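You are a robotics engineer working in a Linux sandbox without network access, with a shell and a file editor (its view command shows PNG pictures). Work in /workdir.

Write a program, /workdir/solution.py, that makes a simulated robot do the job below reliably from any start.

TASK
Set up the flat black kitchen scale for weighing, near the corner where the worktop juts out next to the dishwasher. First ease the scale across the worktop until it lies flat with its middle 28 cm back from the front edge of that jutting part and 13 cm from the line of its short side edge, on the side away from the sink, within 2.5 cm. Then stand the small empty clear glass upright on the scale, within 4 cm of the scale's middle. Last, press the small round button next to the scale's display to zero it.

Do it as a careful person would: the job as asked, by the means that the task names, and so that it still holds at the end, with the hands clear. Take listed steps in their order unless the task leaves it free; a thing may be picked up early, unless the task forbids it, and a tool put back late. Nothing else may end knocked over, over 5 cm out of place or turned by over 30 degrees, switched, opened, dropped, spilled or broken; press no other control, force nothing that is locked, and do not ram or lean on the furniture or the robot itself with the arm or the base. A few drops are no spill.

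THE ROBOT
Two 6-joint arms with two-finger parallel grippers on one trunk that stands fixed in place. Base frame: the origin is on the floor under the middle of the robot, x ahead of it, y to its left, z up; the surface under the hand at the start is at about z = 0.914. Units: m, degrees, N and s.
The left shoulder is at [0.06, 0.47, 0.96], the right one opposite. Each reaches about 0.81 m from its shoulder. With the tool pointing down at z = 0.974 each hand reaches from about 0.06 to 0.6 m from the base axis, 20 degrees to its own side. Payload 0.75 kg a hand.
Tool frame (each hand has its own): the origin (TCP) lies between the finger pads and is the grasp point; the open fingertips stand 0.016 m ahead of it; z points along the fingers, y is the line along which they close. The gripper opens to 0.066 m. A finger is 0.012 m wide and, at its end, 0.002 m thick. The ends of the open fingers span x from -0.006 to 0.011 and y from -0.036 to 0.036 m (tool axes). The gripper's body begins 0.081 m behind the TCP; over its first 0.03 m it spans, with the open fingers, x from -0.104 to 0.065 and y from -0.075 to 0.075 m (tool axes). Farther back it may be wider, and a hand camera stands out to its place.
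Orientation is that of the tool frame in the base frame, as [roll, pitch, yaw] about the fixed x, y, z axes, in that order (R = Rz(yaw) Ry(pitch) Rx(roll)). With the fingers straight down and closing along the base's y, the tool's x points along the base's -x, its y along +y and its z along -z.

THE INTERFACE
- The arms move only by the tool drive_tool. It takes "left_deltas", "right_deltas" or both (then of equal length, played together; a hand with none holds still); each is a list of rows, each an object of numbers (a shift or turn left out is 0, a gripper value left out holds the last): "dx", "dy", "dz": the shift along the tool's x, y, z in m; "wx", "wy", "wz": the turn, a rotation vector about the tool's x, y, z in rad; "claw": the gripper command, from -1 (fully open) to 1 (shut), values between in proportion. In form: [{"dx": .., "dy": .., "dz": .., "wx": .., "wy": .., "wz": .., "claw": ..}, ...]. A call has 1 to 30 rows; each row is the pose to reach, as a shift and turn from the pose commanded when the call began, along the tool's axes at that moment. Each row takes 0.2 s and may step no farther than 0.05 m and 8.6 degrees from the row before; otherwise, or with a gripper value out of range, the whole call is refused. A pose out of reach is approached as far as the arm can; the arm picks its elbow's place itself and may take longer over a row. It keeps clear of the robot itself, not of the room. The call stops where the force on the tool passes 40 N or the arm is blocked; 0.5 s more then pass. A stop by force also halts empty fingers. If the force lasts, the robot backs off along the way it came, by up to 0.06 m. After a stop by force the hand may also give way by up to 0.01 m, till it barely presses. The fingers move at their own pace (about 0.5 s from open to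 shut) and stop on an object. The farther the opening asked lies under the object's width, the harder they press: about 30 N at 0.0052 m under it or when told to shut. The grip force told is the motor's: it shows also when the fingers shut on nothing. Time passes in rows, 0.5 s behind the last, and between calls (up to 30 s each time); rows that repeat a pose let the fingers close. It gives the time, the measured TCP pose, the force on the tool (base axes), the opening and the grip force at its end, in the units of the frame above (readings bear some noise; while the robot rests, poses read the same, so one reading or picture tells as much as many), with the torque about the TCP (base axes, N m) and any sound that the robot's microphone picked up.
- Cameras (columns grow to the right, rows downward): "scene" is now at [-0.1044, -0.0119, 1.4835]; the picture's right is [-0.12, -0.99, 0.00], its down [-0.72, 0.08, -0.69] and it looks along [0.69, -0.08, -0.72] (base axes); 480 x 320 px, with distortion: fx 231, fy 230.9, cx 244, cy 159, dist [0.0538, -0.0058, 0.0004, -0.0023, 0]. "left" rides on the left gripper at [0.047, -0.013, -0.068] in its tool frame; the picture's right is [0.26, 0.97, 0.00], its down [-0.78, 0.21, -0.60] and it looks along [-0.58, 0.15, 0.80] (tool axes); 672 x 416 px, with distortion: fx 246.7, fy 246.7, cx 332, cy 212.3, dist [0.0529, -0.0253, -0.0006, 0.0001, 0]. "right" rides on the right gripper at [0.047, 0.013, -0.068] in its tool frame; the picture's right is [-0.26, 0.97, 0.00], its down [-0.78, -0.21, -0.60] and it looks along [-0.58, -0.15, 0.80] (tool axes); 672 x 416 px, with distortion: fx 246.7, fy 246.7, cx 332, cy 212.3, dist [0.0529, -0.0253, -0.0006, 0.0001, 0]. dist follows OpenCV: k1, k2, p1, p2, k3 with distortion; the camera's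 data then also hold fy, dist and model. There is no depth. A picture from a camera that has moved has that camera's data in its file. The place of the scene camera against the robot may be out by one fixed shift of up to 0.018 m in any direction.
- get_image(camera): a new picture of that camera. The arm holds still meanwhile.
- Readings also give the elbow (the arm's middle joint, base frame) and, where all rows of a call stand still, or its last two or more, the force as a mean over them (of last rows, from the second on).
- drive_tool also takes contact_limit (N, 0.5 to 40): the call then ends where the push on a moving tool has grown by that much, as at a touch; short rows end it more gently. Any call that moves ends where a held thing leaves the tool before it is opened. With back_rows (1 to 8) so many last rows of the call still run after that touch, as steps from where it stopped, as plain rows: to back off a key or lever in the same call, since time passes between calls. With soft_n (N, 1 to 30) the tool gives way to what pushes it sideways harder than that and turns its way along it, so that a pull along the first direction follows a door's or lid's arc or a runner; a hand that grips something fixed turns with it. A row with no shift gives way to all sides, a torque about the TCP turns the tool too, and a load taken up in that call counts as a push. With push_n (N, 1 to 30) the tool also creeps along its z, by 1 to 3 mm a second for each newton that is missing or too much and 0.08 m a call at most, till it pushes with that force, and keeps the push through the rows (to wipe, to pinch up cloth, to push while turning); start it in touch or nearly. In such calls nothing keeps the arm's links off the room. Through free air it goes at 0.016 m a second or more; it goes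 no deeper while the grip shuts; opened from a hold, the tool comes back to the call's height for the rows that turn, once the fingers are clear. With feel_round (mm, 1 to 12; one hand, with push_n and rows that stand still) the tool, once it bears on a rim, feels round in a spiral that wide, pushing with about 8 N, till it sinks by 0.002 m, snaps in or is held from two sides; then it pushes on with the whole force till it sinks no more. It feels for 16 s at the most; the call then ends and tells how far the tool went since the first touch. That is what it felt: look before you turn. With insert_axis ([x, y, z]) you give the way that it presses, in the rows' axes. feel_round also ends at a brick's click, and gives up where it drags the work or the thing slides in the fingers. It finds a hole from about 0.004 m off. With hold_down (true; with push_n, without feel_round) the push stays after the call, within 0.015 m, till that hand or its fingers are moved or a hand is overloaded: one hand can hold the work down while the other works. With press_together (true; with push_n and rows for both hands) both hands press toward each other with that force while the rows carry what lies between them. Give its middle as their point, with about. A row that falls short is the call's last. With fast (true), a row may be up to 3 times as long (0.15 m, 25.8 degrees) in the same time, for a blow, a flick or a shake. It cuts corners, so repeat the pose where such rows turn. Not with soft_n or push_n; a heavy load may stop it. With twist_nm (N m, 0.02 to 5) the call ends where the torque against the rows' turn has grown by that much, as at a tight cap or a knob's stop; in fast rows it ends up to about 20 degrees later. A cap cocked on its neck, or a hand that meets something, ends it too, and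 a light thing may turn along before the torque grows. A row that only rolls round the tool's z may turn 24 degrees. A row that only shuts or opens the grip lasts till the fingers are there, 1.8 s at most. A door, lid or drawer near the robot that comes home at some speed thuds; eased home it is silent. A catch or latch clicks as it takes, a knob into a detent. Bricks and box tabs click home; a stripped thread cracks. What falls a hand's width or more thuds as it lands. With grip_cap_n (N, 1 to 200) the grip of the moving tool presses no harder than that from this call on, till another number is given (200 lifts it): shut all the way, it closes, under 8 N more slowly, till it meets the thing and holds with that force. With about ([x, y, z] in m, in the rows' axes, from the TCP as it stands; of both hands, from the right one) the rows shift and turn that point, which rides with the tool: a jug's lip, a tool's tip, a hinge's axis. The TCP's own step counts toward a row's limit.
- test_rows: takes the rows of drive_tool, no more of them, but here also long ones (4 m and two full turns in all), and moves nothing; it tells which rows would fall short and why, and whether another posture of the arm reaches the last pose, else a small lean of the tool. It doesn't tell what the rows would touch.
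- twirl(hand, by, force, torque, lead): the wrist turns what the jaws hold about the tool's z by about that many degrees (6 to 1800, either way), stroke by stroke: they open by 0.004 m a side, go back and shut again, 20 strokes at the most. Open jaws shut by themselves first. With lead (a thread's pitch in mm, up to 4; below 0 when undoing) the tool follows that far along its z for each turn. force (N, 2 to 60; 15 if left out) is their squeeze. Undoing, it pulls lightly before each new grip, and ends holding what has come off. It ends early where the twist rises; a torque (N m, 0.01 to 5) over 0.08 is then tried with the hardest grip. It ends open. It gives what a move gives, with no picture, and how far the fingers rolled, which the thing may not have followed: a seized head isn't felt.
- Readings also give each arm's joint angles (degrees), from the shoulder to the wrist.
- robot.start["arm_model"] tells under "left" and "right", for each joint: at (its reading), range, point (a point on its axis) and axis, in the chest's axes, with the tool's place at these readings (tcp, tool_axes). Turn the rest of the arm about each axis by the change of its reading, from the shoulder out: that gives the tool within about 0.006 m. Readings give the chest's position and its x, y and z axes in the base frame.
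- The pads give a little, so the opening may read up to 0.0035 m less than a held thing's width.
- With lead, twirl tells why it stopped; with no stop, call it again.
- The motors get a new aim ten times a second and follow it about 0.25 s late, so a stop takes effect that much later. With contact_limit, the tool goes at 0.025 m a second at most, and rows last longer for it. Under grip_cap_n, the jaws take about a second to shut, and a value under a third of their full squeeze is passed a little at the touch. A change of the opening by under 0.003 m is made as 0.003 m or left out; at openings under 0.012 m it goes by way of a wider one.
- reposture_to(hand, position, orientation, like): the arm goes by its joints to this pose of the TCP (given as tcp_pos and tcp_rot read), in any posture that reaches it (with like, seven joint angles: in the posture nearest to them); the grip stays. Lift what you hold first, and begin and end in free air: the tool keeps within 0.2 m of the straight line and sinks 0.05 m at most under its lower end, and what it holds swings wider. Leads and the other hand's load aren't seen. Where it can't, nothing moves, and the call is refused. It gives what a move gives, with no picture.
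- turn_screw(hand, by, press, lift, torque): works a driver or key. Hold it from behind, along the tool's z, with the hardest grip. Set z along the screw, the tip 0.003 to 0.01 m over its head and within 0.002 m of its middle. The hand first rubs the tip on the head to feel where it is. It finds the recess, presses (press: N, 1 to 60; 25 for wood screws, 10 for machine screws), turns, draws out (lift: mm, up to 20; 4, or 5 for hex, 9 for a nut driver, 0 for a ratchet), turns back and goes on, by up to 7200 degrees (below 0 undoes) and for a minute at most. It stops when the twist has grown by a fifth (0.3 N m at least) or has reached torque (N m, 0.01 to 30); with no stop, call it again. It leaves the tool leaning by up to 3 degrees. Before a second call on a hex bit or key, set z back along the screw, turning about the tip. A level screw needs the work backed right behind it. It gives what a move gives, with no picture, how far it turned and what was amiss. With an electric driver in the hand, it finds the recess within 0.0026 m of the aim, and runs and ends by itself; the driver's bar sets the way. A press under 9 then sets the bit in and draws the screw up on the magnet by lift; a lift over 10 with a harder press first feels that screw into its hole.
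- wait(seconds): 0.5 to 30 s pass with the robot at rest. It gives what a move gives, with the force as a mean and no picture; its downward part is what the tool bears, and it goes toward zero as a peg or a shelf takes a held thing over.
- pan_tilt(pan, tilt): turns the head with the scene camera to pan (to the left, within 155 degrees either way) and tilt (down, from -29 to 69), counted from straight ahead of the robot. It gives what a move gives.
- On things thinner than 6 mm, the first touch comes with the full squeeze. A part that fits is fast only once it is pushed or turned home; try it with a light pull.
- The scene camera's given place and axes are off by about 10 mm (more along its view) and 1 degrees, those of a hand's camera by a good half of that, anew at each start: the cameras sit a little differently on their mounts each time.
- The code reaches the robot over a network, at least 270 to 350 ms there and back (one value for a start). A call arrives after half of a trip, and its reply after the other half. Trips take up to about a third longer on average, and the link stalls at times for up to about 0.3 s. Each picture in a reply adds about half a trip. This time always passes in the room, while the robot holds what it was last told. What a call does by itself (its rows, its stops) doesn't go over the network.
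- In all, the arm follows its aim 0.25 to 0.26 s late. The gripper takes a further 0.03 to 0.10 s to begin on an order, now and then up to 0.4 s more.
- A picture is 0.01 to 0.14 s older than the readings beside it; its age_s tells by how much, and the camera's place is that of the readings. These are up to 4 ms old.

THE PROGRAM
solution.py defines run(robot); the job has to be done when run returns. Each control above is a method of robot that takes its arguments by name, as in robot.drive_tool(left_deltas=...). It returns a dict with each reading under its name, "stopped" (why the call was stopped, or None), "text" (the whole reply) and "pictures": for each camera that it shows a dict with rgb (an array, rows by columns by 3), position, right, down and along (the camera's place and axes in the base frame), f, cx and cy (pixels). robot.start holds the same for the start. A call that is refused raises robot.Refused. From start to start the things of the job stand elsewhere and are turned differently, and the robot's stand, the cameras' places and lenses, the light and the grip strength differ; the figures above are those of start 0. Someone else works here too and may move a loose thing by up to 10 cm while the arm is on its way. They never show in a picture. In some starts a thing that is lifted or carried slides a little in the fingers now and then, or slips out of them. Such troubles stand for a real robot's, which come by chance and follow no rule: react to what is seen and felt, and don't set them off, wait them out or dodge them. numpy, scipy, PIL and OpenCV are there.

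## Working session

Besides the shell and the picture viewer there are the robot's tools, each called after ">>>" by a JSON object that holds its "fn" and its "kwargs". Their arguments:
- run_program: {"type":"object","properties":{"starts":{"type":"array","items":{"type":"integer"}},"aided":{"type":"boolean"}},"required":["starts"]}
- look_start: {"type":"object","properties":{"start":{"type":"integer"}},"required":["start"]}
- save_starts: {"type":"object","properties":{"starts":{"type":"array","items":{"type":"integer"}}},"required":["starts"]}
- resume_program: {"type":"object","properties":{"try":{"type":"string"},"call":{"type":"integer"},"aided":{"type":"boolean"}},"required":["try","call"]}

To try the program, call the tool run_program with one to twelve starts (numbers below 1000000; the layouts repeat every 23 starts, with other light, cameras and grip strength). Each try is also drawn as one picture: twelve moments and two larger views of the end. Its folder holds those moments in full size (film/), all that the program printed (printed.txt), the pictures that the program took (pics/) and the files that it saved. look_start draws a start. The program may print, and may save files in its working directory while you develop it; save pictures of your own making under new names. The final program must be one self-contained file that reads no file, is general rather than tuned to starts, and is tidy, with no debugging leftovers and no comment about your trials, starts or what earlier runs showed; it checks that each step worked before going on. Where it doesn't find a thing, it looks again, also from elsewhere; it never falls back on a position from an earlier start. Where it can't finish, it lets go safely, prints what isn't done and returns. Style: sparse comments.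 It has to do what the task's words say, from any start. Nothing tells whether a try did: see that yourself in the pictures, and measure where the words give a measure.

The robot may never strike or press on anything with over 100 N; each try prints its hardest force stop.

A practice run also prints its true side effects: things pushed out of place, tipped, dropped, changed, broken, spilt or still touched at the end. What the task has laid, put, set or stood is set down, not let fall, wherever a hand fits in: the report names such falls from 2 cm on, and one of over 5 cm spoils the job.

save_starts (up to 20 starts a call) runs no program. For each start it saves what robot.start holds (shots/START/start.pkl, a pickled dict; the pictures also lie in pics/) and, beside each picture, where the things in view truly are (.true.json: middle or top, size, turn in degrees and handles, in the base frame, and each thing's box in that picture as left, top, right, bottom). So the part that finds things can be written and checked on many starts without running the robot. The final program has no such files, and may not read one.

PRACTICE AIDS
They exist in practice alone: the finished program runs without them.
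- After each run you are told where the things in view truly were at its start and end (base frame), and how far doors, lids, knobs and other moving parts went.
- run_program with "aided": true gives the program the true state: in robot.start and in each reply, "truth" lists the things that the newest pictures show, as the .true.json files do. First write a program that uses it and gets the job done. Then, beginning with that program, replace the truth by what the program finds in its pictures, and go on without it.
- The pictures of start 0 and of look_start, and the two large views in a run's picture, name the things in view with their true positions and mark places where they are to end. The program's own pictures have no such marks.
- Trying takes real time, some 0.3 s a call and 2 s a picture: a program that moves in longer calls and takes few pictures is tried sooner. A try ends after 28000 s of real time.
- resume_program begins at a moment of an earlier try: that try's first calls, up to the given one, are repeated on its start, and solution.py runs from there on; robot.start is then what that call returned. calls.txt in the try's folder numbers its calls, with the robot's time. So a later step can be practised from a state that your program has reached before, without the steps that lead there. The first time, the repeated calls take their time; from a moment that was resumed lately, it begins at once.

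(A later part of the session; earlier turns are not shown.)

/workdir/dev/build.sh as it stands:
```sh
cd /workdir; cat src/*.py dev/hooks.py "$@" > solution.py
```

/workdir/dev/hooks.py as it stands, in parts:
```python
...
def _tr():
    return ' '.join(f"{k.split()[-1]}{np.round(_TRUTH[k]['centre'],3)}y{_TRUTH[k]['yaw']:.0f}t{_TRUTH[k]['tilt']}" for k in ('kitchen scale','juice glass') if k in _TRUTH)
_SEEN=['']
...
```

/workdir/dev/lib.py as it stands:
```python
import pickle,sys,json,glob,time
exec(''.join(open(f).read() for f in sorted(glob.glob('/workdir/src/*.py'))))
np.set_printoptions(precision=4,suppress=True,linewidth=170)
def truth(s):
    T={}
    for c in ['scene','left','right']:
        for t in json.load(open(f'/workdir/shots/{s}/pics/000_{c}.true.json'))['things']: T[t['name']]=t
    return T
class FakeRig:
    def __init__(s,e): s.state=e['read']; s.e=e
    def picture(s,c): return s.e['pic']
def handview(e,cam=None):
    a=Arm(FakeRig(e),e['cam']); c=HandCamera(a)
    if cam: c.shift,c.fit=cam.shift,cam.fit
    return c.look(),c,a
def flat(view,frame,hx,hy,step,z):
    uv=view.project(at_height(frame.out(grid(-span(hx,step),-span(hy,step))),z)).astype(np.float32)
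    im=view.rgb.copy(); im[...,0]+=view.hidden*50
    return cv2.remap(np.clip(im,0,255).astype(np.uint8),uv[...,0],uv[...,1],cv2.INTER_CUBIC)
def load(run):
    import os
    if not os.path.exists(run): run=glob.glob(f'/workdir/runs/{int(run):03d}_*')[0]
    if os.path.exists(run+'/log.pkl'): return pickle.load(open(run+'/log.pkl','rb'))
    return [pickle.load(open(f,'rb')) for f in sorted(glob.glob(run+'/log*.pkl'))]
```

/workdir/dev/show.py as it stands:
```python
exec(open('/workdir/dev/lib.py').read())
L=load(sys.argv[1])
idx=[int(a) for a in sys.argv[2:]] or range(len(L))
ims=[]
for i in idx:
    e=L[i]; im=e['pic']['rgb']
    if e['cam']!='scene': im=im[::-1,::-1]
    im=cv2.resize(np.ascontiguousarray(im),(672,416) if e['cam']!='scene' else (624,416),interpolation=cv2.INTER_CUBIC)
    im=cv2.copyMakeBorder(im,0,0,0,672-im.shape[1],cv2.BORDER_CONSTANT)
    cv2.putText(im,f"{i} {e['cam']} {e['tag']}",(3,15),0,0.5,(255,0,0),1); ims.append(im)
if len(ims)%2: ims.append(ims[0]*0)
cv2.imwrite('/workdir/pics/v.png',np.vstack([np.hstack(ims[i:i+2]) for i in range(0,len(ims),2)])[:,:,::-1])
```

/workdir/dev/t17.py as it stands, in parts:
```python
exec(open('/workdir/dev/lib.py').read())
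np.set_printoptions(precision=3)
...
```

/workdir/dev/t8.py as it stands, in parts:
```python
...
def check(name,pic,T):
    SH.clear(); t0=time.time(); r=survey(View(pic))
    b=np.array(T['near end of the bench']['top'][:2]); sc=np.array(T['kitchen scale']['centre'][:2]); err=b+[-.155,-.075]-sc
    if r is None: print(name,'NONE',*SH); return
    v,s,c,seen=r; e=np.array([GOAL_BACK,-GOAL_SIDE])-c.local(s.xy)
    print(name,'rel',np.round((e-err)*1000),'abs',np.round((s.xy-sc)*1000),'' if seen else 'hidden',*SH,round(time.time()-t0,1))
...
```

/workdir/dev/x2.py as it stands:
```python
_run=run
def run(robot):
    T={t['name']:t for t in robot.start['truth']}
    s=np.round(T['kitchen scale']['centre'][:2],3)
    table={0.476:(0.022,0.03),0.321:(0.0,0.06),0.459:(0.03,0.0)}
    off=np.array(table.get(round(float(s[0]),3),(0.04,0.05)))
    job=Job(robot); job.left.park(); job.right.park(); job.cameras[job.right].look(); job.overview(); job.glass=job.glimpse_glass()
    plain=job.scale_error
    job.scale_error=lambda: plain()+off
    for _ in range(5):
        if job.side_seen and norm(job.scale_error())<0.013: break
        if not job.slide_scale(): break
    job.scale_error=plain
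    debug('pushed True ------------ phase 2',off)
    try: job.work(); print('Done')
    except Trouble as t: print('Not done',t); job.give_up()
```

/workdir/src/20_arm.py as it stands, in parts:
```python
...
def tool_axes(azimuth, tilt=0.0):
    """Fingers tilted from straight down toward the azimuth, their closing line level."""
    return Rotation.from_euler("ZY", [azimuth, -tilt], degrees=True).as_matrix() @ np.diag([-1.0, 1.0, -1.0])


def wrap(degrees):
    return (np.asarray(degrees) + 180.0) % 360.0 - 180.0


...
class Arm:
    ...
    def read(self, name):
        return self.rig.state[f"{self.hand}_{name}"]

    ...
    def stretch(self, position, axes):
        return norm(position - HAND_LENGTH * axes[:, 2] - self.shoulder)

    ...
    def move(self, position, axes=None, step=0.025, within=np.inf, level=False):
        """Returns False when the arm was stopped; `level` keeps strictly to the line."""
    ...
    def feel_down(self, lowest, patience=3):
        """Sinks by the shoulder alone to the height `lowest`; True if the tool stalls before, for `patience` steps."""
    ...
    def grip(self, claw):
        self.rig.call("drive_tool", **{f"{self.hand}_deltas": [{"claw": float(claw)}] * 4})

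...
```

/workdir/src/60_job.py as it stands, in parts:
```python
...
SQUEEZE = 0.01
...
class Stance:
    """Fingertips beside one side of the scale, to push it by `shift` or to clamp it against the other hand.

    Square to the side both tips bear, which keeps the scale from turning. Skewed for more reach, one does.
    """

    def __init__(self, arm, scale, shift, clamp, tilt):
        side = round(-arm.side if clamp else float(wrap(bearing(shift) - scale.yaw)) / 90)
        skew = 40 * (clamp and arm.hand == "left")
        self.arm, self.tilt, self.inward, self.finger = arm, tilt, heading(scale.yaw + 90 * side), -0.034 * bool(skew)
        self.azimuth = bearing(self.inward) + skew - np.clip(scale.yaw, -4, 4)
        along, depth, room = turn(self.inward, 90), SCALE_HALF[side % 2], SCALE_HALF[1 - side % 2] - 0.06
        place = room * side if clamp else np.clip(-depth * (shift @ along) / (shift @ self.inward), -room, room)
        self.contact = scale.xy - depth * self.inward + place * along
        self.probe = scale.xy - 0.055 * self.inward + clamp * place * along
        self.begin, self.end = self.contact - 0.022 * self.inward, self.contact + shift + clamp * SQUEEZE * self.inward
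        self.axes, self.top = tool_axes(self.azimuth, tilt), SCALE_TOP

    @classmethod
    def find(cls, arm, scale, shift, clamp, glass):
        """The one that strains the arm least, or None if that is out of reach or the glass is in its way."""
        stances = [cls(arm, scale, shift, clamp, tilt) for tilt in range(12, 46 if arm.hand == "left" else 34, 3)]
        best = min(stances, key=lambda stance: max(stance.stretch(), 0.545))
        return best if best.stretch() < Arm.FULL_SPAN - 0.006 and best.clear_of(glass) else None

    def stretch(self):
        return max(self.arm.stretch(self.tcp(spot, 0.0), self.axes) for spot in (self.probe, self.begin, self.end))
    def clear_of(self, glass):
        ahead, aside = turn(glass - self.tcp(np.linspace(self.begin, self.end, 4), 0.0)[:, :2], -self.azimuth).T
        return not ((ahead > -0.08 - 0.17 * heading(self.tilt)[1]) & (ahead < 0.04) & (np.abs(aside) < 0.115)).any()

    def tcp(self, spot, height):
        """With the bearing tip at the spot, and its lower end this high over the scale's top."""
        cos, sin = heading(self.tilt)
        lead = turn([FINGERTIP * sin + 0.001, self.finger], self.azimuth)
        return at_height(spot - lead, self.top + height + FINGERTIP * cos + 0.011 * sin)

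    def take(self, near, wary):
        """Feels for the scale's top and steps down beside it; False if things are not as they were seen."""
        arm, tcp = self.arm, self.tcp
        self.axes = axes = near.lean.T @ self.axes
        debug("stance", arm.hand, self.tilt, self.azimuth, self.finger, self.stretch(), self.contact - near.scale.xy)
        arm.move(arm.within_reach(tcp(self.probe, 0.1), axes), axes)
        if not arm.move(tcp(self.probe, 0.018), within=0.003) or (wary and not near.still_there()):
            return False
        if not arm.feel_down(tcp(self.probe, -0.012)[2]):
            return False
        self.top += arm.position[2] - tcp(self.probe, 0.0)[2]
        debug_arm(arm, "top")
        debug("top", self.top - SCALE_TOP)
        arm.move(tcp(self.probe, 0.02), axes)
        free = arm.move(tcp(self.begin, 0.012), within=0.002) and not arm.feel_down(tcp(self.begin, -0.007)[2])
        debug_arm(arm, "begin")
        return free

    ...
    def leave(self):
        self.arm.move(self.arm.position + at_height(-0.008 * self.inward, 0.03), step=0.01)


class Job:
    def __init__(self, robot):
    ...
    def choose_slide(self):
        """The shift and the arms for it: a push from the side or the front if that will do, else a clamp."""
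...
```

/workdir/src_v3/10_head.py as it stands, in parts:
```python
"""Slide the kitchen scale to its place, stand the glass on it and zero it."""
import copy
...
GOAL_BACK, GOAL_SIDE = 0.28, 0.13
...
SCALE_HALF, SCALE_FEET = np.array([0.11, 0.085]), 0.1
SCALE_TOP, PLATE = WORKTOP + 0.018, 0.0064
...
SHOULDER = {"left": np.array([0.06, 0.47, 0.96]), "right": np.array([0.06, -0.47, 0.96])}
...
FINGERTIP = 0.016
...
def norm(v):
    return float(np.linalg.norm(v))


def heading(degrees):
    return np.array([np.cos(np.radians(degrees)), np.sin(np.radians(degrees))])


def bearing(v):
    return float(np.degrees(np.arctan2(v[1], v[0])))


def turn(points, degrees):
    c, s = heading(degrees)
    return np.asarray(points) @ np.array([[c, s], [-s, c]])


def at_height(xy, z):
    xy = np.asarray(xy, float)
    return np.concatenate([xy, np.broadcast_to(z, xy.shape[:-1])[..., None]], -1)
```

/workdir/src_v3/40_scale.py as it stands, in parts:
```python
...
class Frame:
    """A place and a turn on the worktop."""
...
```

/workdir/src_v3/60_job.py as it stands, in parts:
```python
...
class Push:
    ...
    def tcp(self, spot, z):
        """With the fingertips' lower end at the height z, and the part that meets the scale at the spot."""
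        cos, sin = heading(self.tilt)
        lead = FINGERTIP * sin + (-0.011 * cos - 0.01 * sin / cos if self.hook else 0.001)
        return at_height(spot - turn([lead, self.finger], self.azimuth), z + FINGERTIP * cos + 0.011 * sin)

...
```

```bash
cd /workdir && sed -i 's/self.probe = scale.xy - 0.055 \* self.inward + clamp \* place \* along/self.probe = scale.xy - 0.055 * self.inward + bool(skew) * place * along/' src/60_job.py && cat > dev/t18.py <<'E'
exec(open('/workdir/dev/lib.py').read())
np.set_printoptions(precision=3)
class A(Arm):
    def __init__(s,h): s.hand,s.shoulder,s.side=h,SHOULDER[h],1.0 if h=='left' else -1.0
J=Job.__new__(Job); J.left,J.right=A('left'),A('right'); J.side_seen=True
kinds={}; n=c=0
for s in range(23):
    T=truth(s); goal=np.array(T['near end of the bench']['top'][:2])+[-.155,-.075]; J.glass=np.array(T['juice glass']['centre'][:2]); x0=np.array(T['kitchen scale']['centre'][:2])
    J.corner=Frame(goal-[GOAL_BACK,-GOAL_SIDE],0)
    for a in [None]+list(range(0,360,30)):
        xy=x0+(0 if a is None else .095*heading(a)); seq=[]
        for k in range(6):
            if norm(goal-xy)<.013: break
            J.scale=Frame(xy,0); sh,arms=J.choose_slide()
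            if not arms: break
            seq.append(''.join(f"{m.hand[0]}{Stance.find(m,J.scale,sh,len(arms)>1,J.glass).tilt}" for m in arms)); xy=xy+sh
        n+=1; c+=any(len(q)>3 for q in seq)
        if norm(goal-xy)>.013: print(s,a,*seq,'left',goal-xy)
        elif a is None: kinds[s]=' '.join(seq)
print(kinds,n,c)
E
python3 dev/t18.py
```

```text
13 0 left [-0.021 -0.028]
13 30 left [-0.008 -0.075]
13 60 left [ 0.026 -0.11 ]
19 30 left [ 0.021 -0.05 ]
{0: 'l42 r12', 1: 'l24 r12 r12', 2: 'l42 r12 r12', 3: 'r12 r12', 4: 'r12 r12', 5: 'l45 r12 r15', 6: 'r12 r12', 7: 'r12 r12', 8: 'l30 r12 r12', 9: 'r12 r12 r12', 10: 'l24 r12 r18', 11: 'l30 r12 r21', 12: 'r12', 13: 'r12', 14: 'r12 r12 r18', 15: 'r12 r12 r12', 16: 'l27 r12 r12', 17: 'l30 r12 r12', 18: 'l18 r12 r12', 19: 'r12 r12', 20: 'r12 r12 r12', 21: 'r12 r12', 22: 'r12 r12'} 299 27
```

```bash
cd /workdir && cat > /tmp/q.py <<'E'
exec(open('/workdir/dev/t18.py').read().split("kinds={}")[0])
for s,a in((13,0),(13,30),(13,60),(19,30)):
    T=truth(s); goal=np.array(T['near end of the bench']['top'][:2])+[-.155,-.075]; g=np.array(T['juice glass']['centre'][:2]); xy=np.array(T['kitchen scale']['centre'][:2])+.095*heading(a)
    sh=goal-xy; print(s,a,xy,goal,g)
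    for m in (J.left,J.right):
        st=min([Stance(m,Frame(xy,0),sh,True,t) for t in range(12,46,3)],key=lambda s:max(s.stretch(),.545))
        print('  ',m.hand,st.tilt,round(st.stretch(),3),st.clear_of(g),turn(g-st.tcp(st.begin,0)[:2],-st.azimuth))
E
python3 /tmp/q.py
```

```text
13 0 [ 0.571 -0.092] [ 0.55 -0.12] [0.564 0.167]
   left 45 0.551 False [-0.076  0.097]
   right 45 0.554 True [ 0.378 -0.043]
13 30 [ 0.558 -0.045] [ 0.55 -0.12] [0.564 0.167]
   left 45 0.542 False [-0.032  0.076]
   right 45 0.559 True [ 0.331 -0.056]
13 60 [ 0.523 -0.01 ] [ 0.55 -0.12] [0.564 0.167]
   left 45 0.542 False [0.017 0.08 ]
   right 45 0.544 True [ 0.296 -0.09 ]
19 30 [ 0.479 -0.07 ] [ 0.5  -0.12] [0.524 0.133]
   left 36 0.54 False [-0.002  0.1  ]
   right 15 0.541 True [ 0.315 -0.095]
```

```bash
cd /workdir && python3 - <<'E'
p='src/60_job.py'; s=open(p).read()
a=s.index('    """Fingertips beside one side'); b=s.index('    @classmethod')
s=s[:a]+'''    """Fingertips beside one side of the scale, to move it by `shift`.

    To push, both open tips bear on the side, which keeps the scale from turning.
    To clamp, the shut tips bear near the display's end, across from those of the other hand.
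    """

    def __init__(self, arm, scale, shift, clamp, tilt):
        side = round(-arm.side if clamp else float(wrap(bearing(shift) - scale.yaw)) / 90)
        self.arm, self.clamp, self.tilt, self.inward = arm, clamp, tilt, heading(scale.yaw + 90 * side)
        self.azimuth = bearing(self.inward) - 40 * side * clamp - np.clip(scale.yaw, -4, 4)
        along, depth, room = turn(self.inward, 90), SCALE_HALF[side % 2], SCALE_HALF[1 - side % 2] - 0.06
        place = 0.075 * side if clamp else np.clip(-depth * (shift @ along) / (shift @ self.inward), -room, room)
        self.contact = scale.xy - depth * self.inward + place * along
        self.probe = scale.xy - 0.055 * self.inward + clamp * place / 2 * along
        self.begin, self.end = self.contact - 0.022 * self.inward, self.contact + shift + clamp * SQUEEZE * self.inward
        self.axes, self.top = tool_axes(self.azimuth, tilt), SCALE_TOP

'''+s[b:]
s=s.replace('''        """With the bearing tip at the spot, and its lower end this high over the scale's top."""
        cos, sin = heading(self.tilt)
        lead = turn([FINGERTIP * sin + 0.001, self.finger], self.azimuth)
''','''        """With the fingertips at the spot, their lower end this high over the scale's top."""
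        cos, sin = heading(self.tilt)
        lead = (FINGERTIP * sin + 0.001) * heading(self.azimuth)
''')
s=s.replace("self.azimuth, self.finger, self.stretch()","self.azimuth, int(self.clamp), self.stretch()")
s=s.replace('''            return False
        if not arm.feel_down(tcp(self.probe, -0.012)[2]):''','''            return False
        if self.clamp:
            arm.grip(1)
        if not arm.feel_down(tcp(self.probe, -0.012)[2]):''')
s=s.replace('''        self.arm.move(self.arm.position + at_height(-0.008 * self.inward, 0.03), step=0.01)
''','''        self.arm.move(self.arm.position + at_height(-0.008 * self.inward, 0.03), step=0.01)
        if self.clamp:
            self.arm.grip(-1)
''')
open(p,'w').write(s)
E
python3 dev/t18.py; sh dev/build.sh dev/x2.py
```

```text
{0: 'l42 r12', 1: 'l24 r12 r12', 2: 'l42 r12 r12', 3: 'r12 r12', 4: 'r12 r12', 5: 'l45 r12 r15', 6: 'r12 r12', 7: 'r12 r12', 8: 'l30 r12 r12', 9: 'r12 r12 r12', 10: 'l24 r12 r18', 11: 'l30 r12 r21', 12: 'r12', 13: 'r12', 14: 'r12 r12 r18', 15: 'r12 r12 r12', 16: 'l27 r12 r12', 17: 'l30 r12 r12', 18: 'l18 r12 r12', 19: 'r12 r12', 20: 'r12 r12 r12', 21: 'r12 r12', 22: 'r12 r12'} 299 31
```

>>> {"fn": "run_program", "kwargs": {"starts": [36,23,51], "aided": true}}

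```text
start 36: the program ran to its end; ended at 398 s after 233 calls; force stops 1, the hardest at 40 N; side effects: none; picture: runs/024_start36/film.png
truly, at the start (base frame, m): kitchen scale middle [0.476, -0.092, 0.923], turned -90.0 degrees; near end of the bench top [0.705, -0.045, 0.914], turned -90.0 degrees; juice glass middle [0.564, 0.167, 0.952], turned 27.0 degrees; kitchen scale tare button middle [0.39, -0.147, 0.933], slid to -0.0 (shut 0.0, open 0.002); used coffee mug middle [0.59, -0.76, 0.961], turned -130.0 degrees; dishwasher start button middle [0.427, 0.182, 0.808], slid to -0.0 (shut 0.0, open 0.003); dishwasher quick button middle [0.427, 0.24, 0.808], slid to -0.0 (shut 0.0, open 0.003); teaspoon middle [0.56, -0.92, 0.921], turned -82.0 degrees; used cereal bowl middle [0.61, -0.6, 0.948], turned -90.0 degrees; dishwasher power button middle [0.427, 0.298, 0.808], slid to -0.0 (shut 0.0, open 0.003)
truly, at the end (base frame, m): kitchen scale middle [0.577, -0.131, 0.923], turned -91.0 degrees; near end of the bench top [0.705, -0.045, 0.914], turned -90.0 degrees; juice glass middle [0.564, 0.167, 0.952], turned 27.0 degrees; kitchen scale tare button middle [0.49, -0.184, 0.933], slid to -0.0 (shut 0.0, open 0.002); salad spinner bowl middle [0.638, 0.442, 0.984], turned -90.0 degrees; salad spinner basket middle [0.638, 0.442, 0.977], turned -90.0 degrees; dishwasher power button middle [0.427, 0.298, 0.808], slid to -0.0 (shut 0.0, open 0.003); used cereal bowl middle [0.61, -0.6, 0.948], turned -90.0 degrees; striped tea towel middle [0.528, 0.698, 0.929], its own corners [[0.557, 0.805, 0.843], [0.364, 0.665, 0.861], [0.561, 0.6, 0.921], [0.426, 0.711, 0.941]], 25% lying open; dishwasher quick button middle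 [0.427, 0.24, 0.808], slid to -0.0 (shut 0.0, open 0.003); used dinner plate middle [0.665, -0.36, 0.926], turned -90.0 degrees
truly, parts that move: kitchen scale tare button slides from 0 (shut) to 2 (open) mm: -0 at the start, -0 to -0 on the way, -0 at the end; dishwasher start button slides from 0 (shut) to 3 (open) mm: -0 at the start, -0 to -0 on the way, -0 at the end; dishwasher quick button slides from 0 (shut) to 3 (open) mm: -0 at the start, -0 to -0 on the way, -0 at the end; dishwasher power button slides from 0 (shut) to 3 (open) mm: -0 at the start, -0 to -0 on the way, -0 at the end; cutlery drawer slides from 0 (shut) to 590 (open) mm: 0 at the start, 0 to 0 on the way, 0 at the end; spray trigger turns from 0 (shut) to 22 (open) degrees: -0 at the start, -0 to -0 on the way, -0 at the end; utensil drawer slides from 0 (shut) to 590 (open) mm: 0 at the start, 0 to 0 on the way, 0 at the end
Not done the scale is not at its place, and the glass and the button are left

start 23: the program ran to its end; ended at 1386 s after 773 calls; force stops 1, the hardest at 40 N; side effects: none; picture: runs/024_start23/film.png
truly, at the start (base frame, m): kitchen scale middle [0.443, -0.05, 0.923], turned -90.0 degrees; near end of the bench top [0.655, -0.045, 0.914], turned -90.0 degrees; juice glass middle [0.614, 0.191, 0.952], turned -112.0 degrees; kitchen scale tare button middle [0.357, -0.105, 0.933], slid to -0.0 (shut 0.0, open 0.002); dishwasher start button middle [0.377, 0.182, 0.808], slid to -0.0 (shut 0.0, open 0.003); dishwasher quick button middle [0.377, 0.24, 0.808], slid to -0.0 (shut 0.0, open 0.003); dishwasher power button middle [0.377, 0.298, 0.808], slid to -0.0 (shut 0.0, open 0.003); used dinner plate middle [0.615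, -0.36, 0.926], turned -90.0 degrees; cutlery drawer middle [0.526, -0.289, 0.751], slid to 0.0 (shut 0.0, open 0.59)
truly, at the end (base frame, m): kitchen scale middle [0.506, -0.115, 0.923], turned -55.0 degrees; near end of the bench top [0.655, -0.045, 0.914], turned -90.0 degrees; juice glass middle [0.507, -0.099, 0.97], turned -152.0 degrees; kitchen scale tare button middle [0.466, -0.209, 0.933], slid to -0.0 (shut 0.0, open 0.002); salad spinner bowl middle [0.588, 0.442, 0.984], turned -90.0 degrees; salad spinner basket middle [0.588, 0.442, 0.977], turned -90.0 degrees; used cereal bowl middle [0.56, -0.6, 0.948], turned -90.0 degrees; dishwasher power button middle [0.377, 0.298, 0.808], slid to -0.0 (shut 0.0, open 0.003); striped tea towel middle [0.478, 0.698, 0.929], its own corners [[0.507, 0.805, 0.843], [0.314, 0.666, 0.861], [0.511, 0.6, 0.921], [0.376, 0.711, 0.941]], 25% lying open; used dinner plate middle [0.615, -0.36, 0.926], turned -90.0 degrees; dishwasher quick button middle [0.377, 0.24, 0.808], slid to -0.0 (shut 0.0, open 0.003); frying pan middle [0.699, 0.52, 0.986], turned 77.0 degrees; used coffee mug middle [0.54, -0.76, 0.961], turned -130.0 degrees; printed drying mat middle [0.666, 0.503, 0.917], turned -90.0 degrees; dishwasher start button middle [0.377, 0.182, 0.808], slid to -0.0 (shut 0.0, open 0.003)
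truly, parts that move: kitchen scale tare button slides from 0 (shut) to 2 (open) mm: -0 at the start, -0 to 2 on the way, -0 at the end; dishwasher start button slides from 0 (shut) to 3 (open) mm: -0 at the start, -0 to -0 on the way, -0 at the end; dishwasher quick button slides from 0 (shut) to 3 (open) mm: -0 at the start, -0 to -0 on the way, -0 at the end; dishwasher power button slides from 0 (shut) to 3 (open) mm: -0 at the start, -0 to -0 on the way, -0 at the end; cutlery drawer slides from 0 (shut) to 590 (open) mm: 0 at the start, 0 to 0 on the way, 0 at the end; spray trigger turns from 0 (shut) to 22 (open) degrees: -0 at the start, -0 to -0 on the way, -0 at the end; utensil drawer slides from 0 (shut) to 590 (open) mm: 0 at the start, 0 to 0 on the way, 0 at the end
Done

start 51: the program ran to its end; ended at 127 s after 81 calls; force stops 0; side effects: none; picture: runs/024_start51/film.png
truly, at the start (base frame, m): kitchen scale middle [0.459, -0.079, 0.923], turned -90.0 degrees; near end of the bench top [0.755, -0.045, 0.914], turned -90.0 degrees; juice glass middle [0.633, 0.206, 0.952], turned -122.0 degrees; kitchen scale tare button middle [0.373, -0.134, 0.933], slid to -0.0 (shut 0.0, open 0.002); dishwasher start button middle [0.477, 0.182, 0.808], slid to -0.0 (shut 0.0, open 0.003); dishwasher quick button middle [0.477, 0.24, 0.808], slid to -0.0 (shut 0.0, open 0.003); dishwasher power button middle [0.477, 0.298, 0.808], slid to -0.0 (shut 0.0, open 0.003)
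truly, at the end (base frame, m): kitchen scale middle [0.637, -0.111, 0.923], turned -90.0 degrees; near end of the bench top [0.755, -0.045, 0.914], turned -90.0 degrees; juice glass middle [0.633, 0.206, 0.952], turned -122.0 degrees; kitchen scale tare button middle [0.551, -0.167, 0.933], slid to -0.0 (shut 0.0, open 0.002); salad spinner bowl middle [0.688, 0.442, 0.984], turned -90.0 degrees; dishwasher power button middle [0.477, 0.298, 0.808], slid to -0.0 (shut 0.0, open 0.003); salad spinner basket middle [0.688, 0.442, 0.977], turned -90.0 degrees; striped tea towel middle [0.578, 0.698, 0.929], its own corners [[0.607, 0.805, 0.843], [0.414, 0.665, 0.861], [0.611, 0.6, 0.921], [0.476, 0.711, 0.941]], 25% lying open; dishwasher quick button middle [0.477, 0.24, 0.808], slid to -0.0 (shut 0.0, open 0.003); used cereal bowl middle [0.66, -0.6, 0.948], turned -90.0 degrees
truly, parts that move: kitchen scale tare button slides from 0 (shut) to 2 (open) mm: -0 at the start, -0 to -0 on the way, -0 at the end; dishwasher start button slides from 0 (shut) to 3 (open) mm: -0 at the start, -0 to -0 on the way, -0 at the end; dishwasher quick button slides from 0 (shut) to 3 (open) mm: -0 at the start, -0 to -0 on the way, -0 at the end; dishwasher power button slides from 0 (shut) to 3 (open) mm: -0 at the start, -0 to -0 on the way, -0 at the end; cutlery drawer slides from 0 (shut) to 590 (open) mm: 0 at the start, 0 to 0 on the way, 0 at the end; spray trigger turns from 0 (shut) to 22 (open) degrees: -0 at the start, -0 to -0 on the way, -0 at the end; utensil drawer slides from 0 (shut) to 590 (open) mm: 0 at the start, 0 to 0 on the way, 0 at the end
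Not done the scale is not at its place, and the glass and the button are left
```

```bash
cd /workdir && python3 dev/s.py 24 | cut -c1-900; sed -n '/phase 2/,$p' runs/024_start36/dbg.txt | grep -v -e felt -e hint -e "\] top -\?0" | cut -c1-170 | head -40;  echo; sed -n '/phase 2/,$p' runs/024_start23/dbg.txt | grep -e stance -e TRUTH -e push | cut -c1-130 | head -24
```

```text
024_start23 E(60,-71,1d) Rt24 st6 ok E(-0,-20,1d) Lt39s st11 Rt18s st12 ok E(-10,-21,0d) Lt42s st9 close0.55@14 Rt21s st8 ok E(-20,-20,0d) Lt45s st11 close0.57@21 Rt24s st8 ok E(-10,-4,1d) ok E(-49,-54,1d) Lt45s st38 ABORT@29 E(-28,-130,3d) Lt36s st9 close0.52@33 Rt27s st8 ok E(-33,-114,7d) Lt36s st11 close0.59@40 Rt24s st6 ok E(-39,-47,38d) Lt45s st37 ABORT@46 Lt45s Rt33s 
   !@49 780.5 drive_tool stopped in row 5 (left hand): the force on the tool passed its limit at 40 N (the readings are from after the stop); the commanded 
   ABORT@51 E(-41,-44,39d) Lt45s Rt33s ok E(-42,-40,38d) Lt45s st41 ABORT@59 Lt45s Rt33s ok E(-38,-34,36d) Lt45s st36 ABORT@67 Lt45s Rt30s ok E(-5,-6,35d) g0.48 w55 W53 un0.98 E(-5,-5,35d) on(8,12)0.52 on(13,14)0.39 btn0.58@86 on(18,14)0.36 click E(-4,-5,35d) on(8,12)0.54 ink29
024_start36 E(78,-28,-1d) Rt12 st9 ok E(34,-3,-0d) Rt24 st20 ok E(-6,-2,1d) ok E(-28,-32,1d) Lt45s st0 Rt21s st6 ok E(-12,6,-2d) Lt45s st4 Rt12s st17 
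   !@20 366.0 drive_tool stopped in row 5 (left hand): the force on the tool passed its limit at 40 N (the readings are from after the stop); the commanded 
   ABORT@22 E(-24,12,-3d)
024_start51 E(142,-40,1d) close0.59@2 Rt12 st16 ok E(69,-11,-1d) Rt30 st4 ok E(-6,-9,1d) ok E(-35,-9,1d)
[7] pushed True ------------ phase 2 [0.022 0.03 ]
[9] scale error [-0.0279 -0.0324] [ 0.5817 -0.105 ] 0.963 -1.382 True
[10] close left 0.841 (array([ 0.5839, -0.1004]), 0.0097, array([-0.8,  0.3, -1.3])) [-0.0013  0.0084  0.0089] 0.598
[10] stance left 45 -50.0 1 0.572 [-0.0764  0.0837]
[11] still there [0. 0.]
[11] top    t 150.6 [ 0.5368 -0.0378  0.9502] e [-1 -1  2] q [-46  47  47  -2  42   4] F [ 10 -10   7] w 0.0
[11] begin  t 166.3 [0.4994 0.0159 0.9424] e [ 0  1 -2] q [-45  32  76  -4  29   7] F [-1  1  4] w 0.0
[12]    TRUTH right scale[ 0.579 -0.088  0.923]y-88t0 glass[0.564 0.167 0.952]y27t0
[12] close right 0.682 (array([ 0.5866, -0.092 ]), 0.0102, array([ 3.2, -1.7, -1.2])) [ 0.0064  0.0051 -0.0013] 0.727
[12] stance right 21 50.0 1 0.553 [-0.0736 -0.0862]
[13] still there [-0.0041  0.0039]
[13] top    t 197.1 [ 0.5484 -0.1497  0.9459] e [ 3  3 10] q [ 31  38  56   6  70 -21] F [-16 -10   4] w 0.0
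[13] begin  t 211.3 [ 0.5094 -0.2026  0.9369] e [1 3 0] q [ 28  25  79   7  61 -25] F [-10  -7  -1] w 0.0
[13] push   t 213.1 [ 0.498  -0.0016  0.9333] e [-2  6 -7] q [-47  35  73  -1  29   3] F [-13  17   1] w 0.0
[13] push   t 214.6 [ 0.5102 -0.1888  0.9353] e [ 1 -5 -1] q [ 30  26  79   6  59 -24] F [-15 -14   2] w 0.0
[13] push   t 218.5 [ 0.4876 -0.0334  0.9336] e [17 16 -7] q [-51  38  67   7  31  -7] F [-15  33  -3] w 0.0
[14]    TRUTH left scale[ 0.565 -0.126  0.923]y-91t0 glass[0.564 0.167 0.952]y27t0
[14] push   t 218.5 [ 0.4866 -0.2201  0.9355] e [  7 -15   0] q [ 29  19  90   5  55 -24] F [20  1  1] w 0.0
[15] pushed True 2 [-0.0287 -0.0318]
[16]    TRUTH scene scale[ 0.565 -0.127  0.923]y-91t0 glass[0.564 0.167 0.952]y27t0
[16] scale error [-0.0123  0.0055] [ 0.5624 -0.1394] -1.768 -1.623 True
[17] close left 0.659 (array([ 0.5688, -0.1397]), 0.0096, array([-0.8,  0.4, -1.1])) [-0.0013  0.0084  0.0089] 0.598
[17] stance left 45 -50.0 1 0.591 [-0.0723  0.0873]
[18] still there [0.0001 0.004 ]
[18] top    t 294.7 [ 0.525  -0.0752  0.9502] e [ 0 -1 17] q [-50  55  34   2  48  -2] F [-3  4  6] w 0.0
[18] begin  t 317.1 [ 0.4898 -0.0205  0.9428] e [1 0 2] q [-49  36  69   2  32   0] F [ 2 -2  5] w 0.0
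[19] close right 0.705 (array([ 0.5717, -0.1306]), 0.0106, array([ 3. , -1.7, -1. ])) [ 0.0064  0.0051 -0.0013] 0.727
[19] stance right 12 50.0 1 0.552 [-0.0776 -0.0826]
[20] still there [-0.0067 -0.0151]
[20] top    t 346.6 [ 0.53   -0.186   0.9472] e [0 2 6] q [ 30  37  57   2  80 -21] F [-19 -12   1] w 0.0
[20] begin  t 360.8 [ 0.4917 -0.2379  0.9387] e [2 1 3] q [ 27  24  79   3  70 -25] F [-8 -4  0] w 0.0
[20] push   t 362.6 [ 0.4879 -0.0392  0.9338] e [-1  4 -6] q [-51  40  65   4  32  -4] F [-15  20  -1] w 0.0
[20] push   t 364.1 [ 0.493  -0.2263  0.9389] e [  2 -10   2] q [ 29  24  79   2  68 -23] F [-17 -15   1] w 0.0
[20]    ! 366.0 drive_tool stopped in row 5 (left hand): the force on the tool passed its limit at 40 N (the readings are from after the stop); the commanded pose is now 
[20] push   t 366.0 [ 0.5038 -0.0353  0.9338] e [0 0 0] q [-50  41  62   5  34  -4] F [0 0 0] w 0.0
[21]    TRUTH left scale[ 0.578 -0.13   0.923]y-92t0 glass[0.564 0.167 0.952]y27t0
[21] push   t 366.0 [ 0.4993 -0.2231  0.939 ] e [0 0 0] q [ 29  26  77   1  69 -21] F [2 1 1] w 0.0
[22] pushed False 2 [-0.0121  0.0058]
[23]    TRUTH scene scale[ 0.577 -0.131  0.923]y-91t0 glass[0.564 0.167 0.952]y27t0
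[23] scale error [-0.0243  0.0115] [ 0.5777 -0.1522] -2.772 -1.066 True

[25] pushed True ------------ phase 2 [0.04 0.05]
[28] stance left 45 -50.0 1 0.54 [-0.076   0.0841]
[29]    TRUTH left scale[0.531 0.007 0.923]y-87t0 glass[0.614 0.191 0.952]y-112t0
[29] pushed False 2 [-0.0496 -0.0539]
[31] stance left 36 -50.0 1 0.534 [-0.0796  0.0807]
[33] stance right 27 50.0 1 0.54 [-0.0702 -0.089 ]
[34] push   t 515.0 [0.4475 0.0923 0.9447] e [0 0 4] q [-44  18  97  -3  28   8] F [-12  12  -1] w 0.0
[34] push   t 516.5 [ 0.4585 -0.0894  0.9412] e [ 2 -5  0] q [42 24 83  6 47 -5] F [-13 -16   1] w 0.0
[34] push   t 526.0 [ 0.4266 -0.044   0.9508] e [ 7  3 10] q [-57  34  68  11  41 -14] F [-10  23   4] w 0.0
[35]    TRUTH left scale[ 0.536 -0.009  0.923]y-83t0 glass[0.614 0.191 0.952]y-112t0
[35] push   t 526.0 [ 0.4288 -0.2028  0.9434] e [1 1 2] q [ 32   7 108  14  40 -22] F [13 10 -1] w 0.0
[36] pushed True 2 [-0.028  -0.1295]
[38] stance left 36 -47.256 1 0.538 [-0.0845  0.0756]
[40] stance right 24 52.744 1 0.536 [-0.0645 -0.0932]
[41] push   t 625.8 [0.444  0.0707 0.939 ] e [-2  1 -2] q [-47  20  93   5  30  -4] F [-12  14   0] w 0.0
[41] push   t 627.5 [ 0.4679 -0.1246  0.9365] e [-3 -2 -5] q [ 36  23  85  13  50 -19] F [-12 -10   1] w 0.0
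[41] push   t 636.1 [ 0.4126 -0.0534  0.939 ] e [-1  0 -2] q [-59  36  67  14  42 -21] F [-14  24  -3] w 0.0
[42]    TRUTH left scale[ 0.541 -0.073  0.923]y-52t0 glass[0.614 0.191 0.952]y-112t0
[42] push   t 636.1 [ 0.4375 -0.2274  0.9453] e [ 0 -1  4] q [ 26   8 106  20  46 -34] F [15  8 -2] w 0.0
[43] pushed True 2 [-0.0329 -0.1138]
[45] stance left 45 -15.503 1 0.57 [-0.1116  0.0198]
[46] pushed False 2 [-0.0387 -0.0476]
[48] stance left 45 -15.554 1 0.586 [-0.1116  0.0199]
[49] stance right 33 84.446 1 0.539 [-0.0059 -0.1132]
```

```bash
cd /workdir && awk '/\[4\] scale error/,/phase 2/' runs/024_start23/dbg.txt | grep -v -e felt -e hint -e "still" -e close | cut -c1-125 | head -32; python3 dev/show.py runs/024_start23 9 10 35 36
```

```text
[4] scale error [-0.0001 -0.0202] [ 0.5217 -0.0419] 0.914 -0.19 True
[5] stance left 39 -50.0 1 0.541 [-0.0763  0.0838]
[6] top    t  86.9 [ 0.5058 -0.0007  0.9503] e [-2 -1  2] q [-46  37  63  -1  41   4] F [-18  18   1] w 0.0
[6] top -0.001
[6] begin  t  98.0 [0.4687 0.0545 0.9411] e [-1  3  0] q [-45  25  86  -2  31   6] F [-6  4  4] w 0.0
[7] stance right 18 50.0 1 0.546 [-0.0736 -0.0862]
[8] top    t 126.1 [ 0.5056 -0.1097  0.9508] e [ 1 -1  6] q [37 35 60  6 70 -9] F [-4 -3 10] w 0.0
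[8] top 0.0
[8] begin  t 136.2 [ 0.468  -0.1631  0.9427] e [ 0 -1 -5] q [ 34  23  82   8  61 -13] F [-12  -9  -2] w 0.0
[8] push   t 137.8 [0.4722 0.0306 0.9462] e [2 1 6] q [-47  27  82   0  30   2] F [-14  16   1] w 0.0
[8] push   t 139.3 [ 0.4694 -0.1481  0.9378] e [ 2 -8 -3] q [ 36  24  81   6  59 -11] F [-17 -19   2] w 0.0
[8] push   t 142.2 [0.4743 0.0011 0.9505] e [ 4  2 10] q [-49  31  75   4  33  -2] F [-13  19   3] w 0.0
[9]    TRUTH left scale[ 0.555 -0.05   0.923]y-90t0 glass[0.614 0.191 0.952]y-112t0
[9] push   t 142.2 [ 0.4706 -0.1477  0.9445] e [3 2 4] q [ 36  23  82   7  57 -12] F [16 13  0] w 0.0
[10] pushed True 2 [-0.0002 -0.0202]
[11] scale error [-0.0099 -0.0213] [ 0.5328 -0.0472] 0.019 0.246 True
[12] stance left 42 -50.0 1 0.537 [-0.075  0.085]
[13] top    t 190.4 [0.5181 0.0035 0.9504] e [1 1 8] q [-45  37  65  -1  36   3] F [-17  18   5] w 0.0
[13] top -0.001
[13] begin  t 200.6 [0.4801 0.0582 0.9423] e [ 0  3 -2] q [-44  25  88  -2  27   5] F [-7  7  1] w 0.0
[14] stance right 21 50.0 1 0.543 [-0.075 -0.085]
[15] top    t 231.0 [ 0.5148 -0.1075  0.9511] e [0 0 6] q [ 36  35  61   8  66 -11] F [ 0  0 11] w 0.0
[15] top 0.0
[15] begin  t 246.1 [ 0.4782 -0.1585  0.9416] e [1 1 2] q [ 34  23  83   9  57 -15] F [-7 -5  1] w 0.0
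[15] push   t 247.8 [0.4814 0.0354 0.9445] e [2 3 4] q [-46  27  84   0  26   2] F [-14  17   1] w 0.0
[15] push   t 249.3 [ 0.4777 -0.1445  0.9406] e [ 0 -7  0] q [ 35  24  82   8  56 -13] F [-16 -17   0] w 0.0
[15] push   t 252.2 [0.4765 0.0021 0.9506] e [ 6  1 10] q [-49  30  78   4  28  -4] F [-11  18   4] w 0.0
[16]    TRUTH left scale[ 0.565 -0.051  0.923]y-90t0 glass[0.614 0.191 0.952]y-112t0
[16] push   t 252.2 [ 0.4709 -0.1475  0.941 ] e [3 1 0] q [ 36  22  86   8  52 -14] F [17 13 -1] w 0.0
[17] pushed True 2 [-0.0098 -0.0214]
[18] scale error [-0.0199 -0.0203] [ 0.5435 -0.0467] 0.477 0.17 True
[19] stance left 45 -50.0 1 0.534 [-0.0757  0.0844]
```

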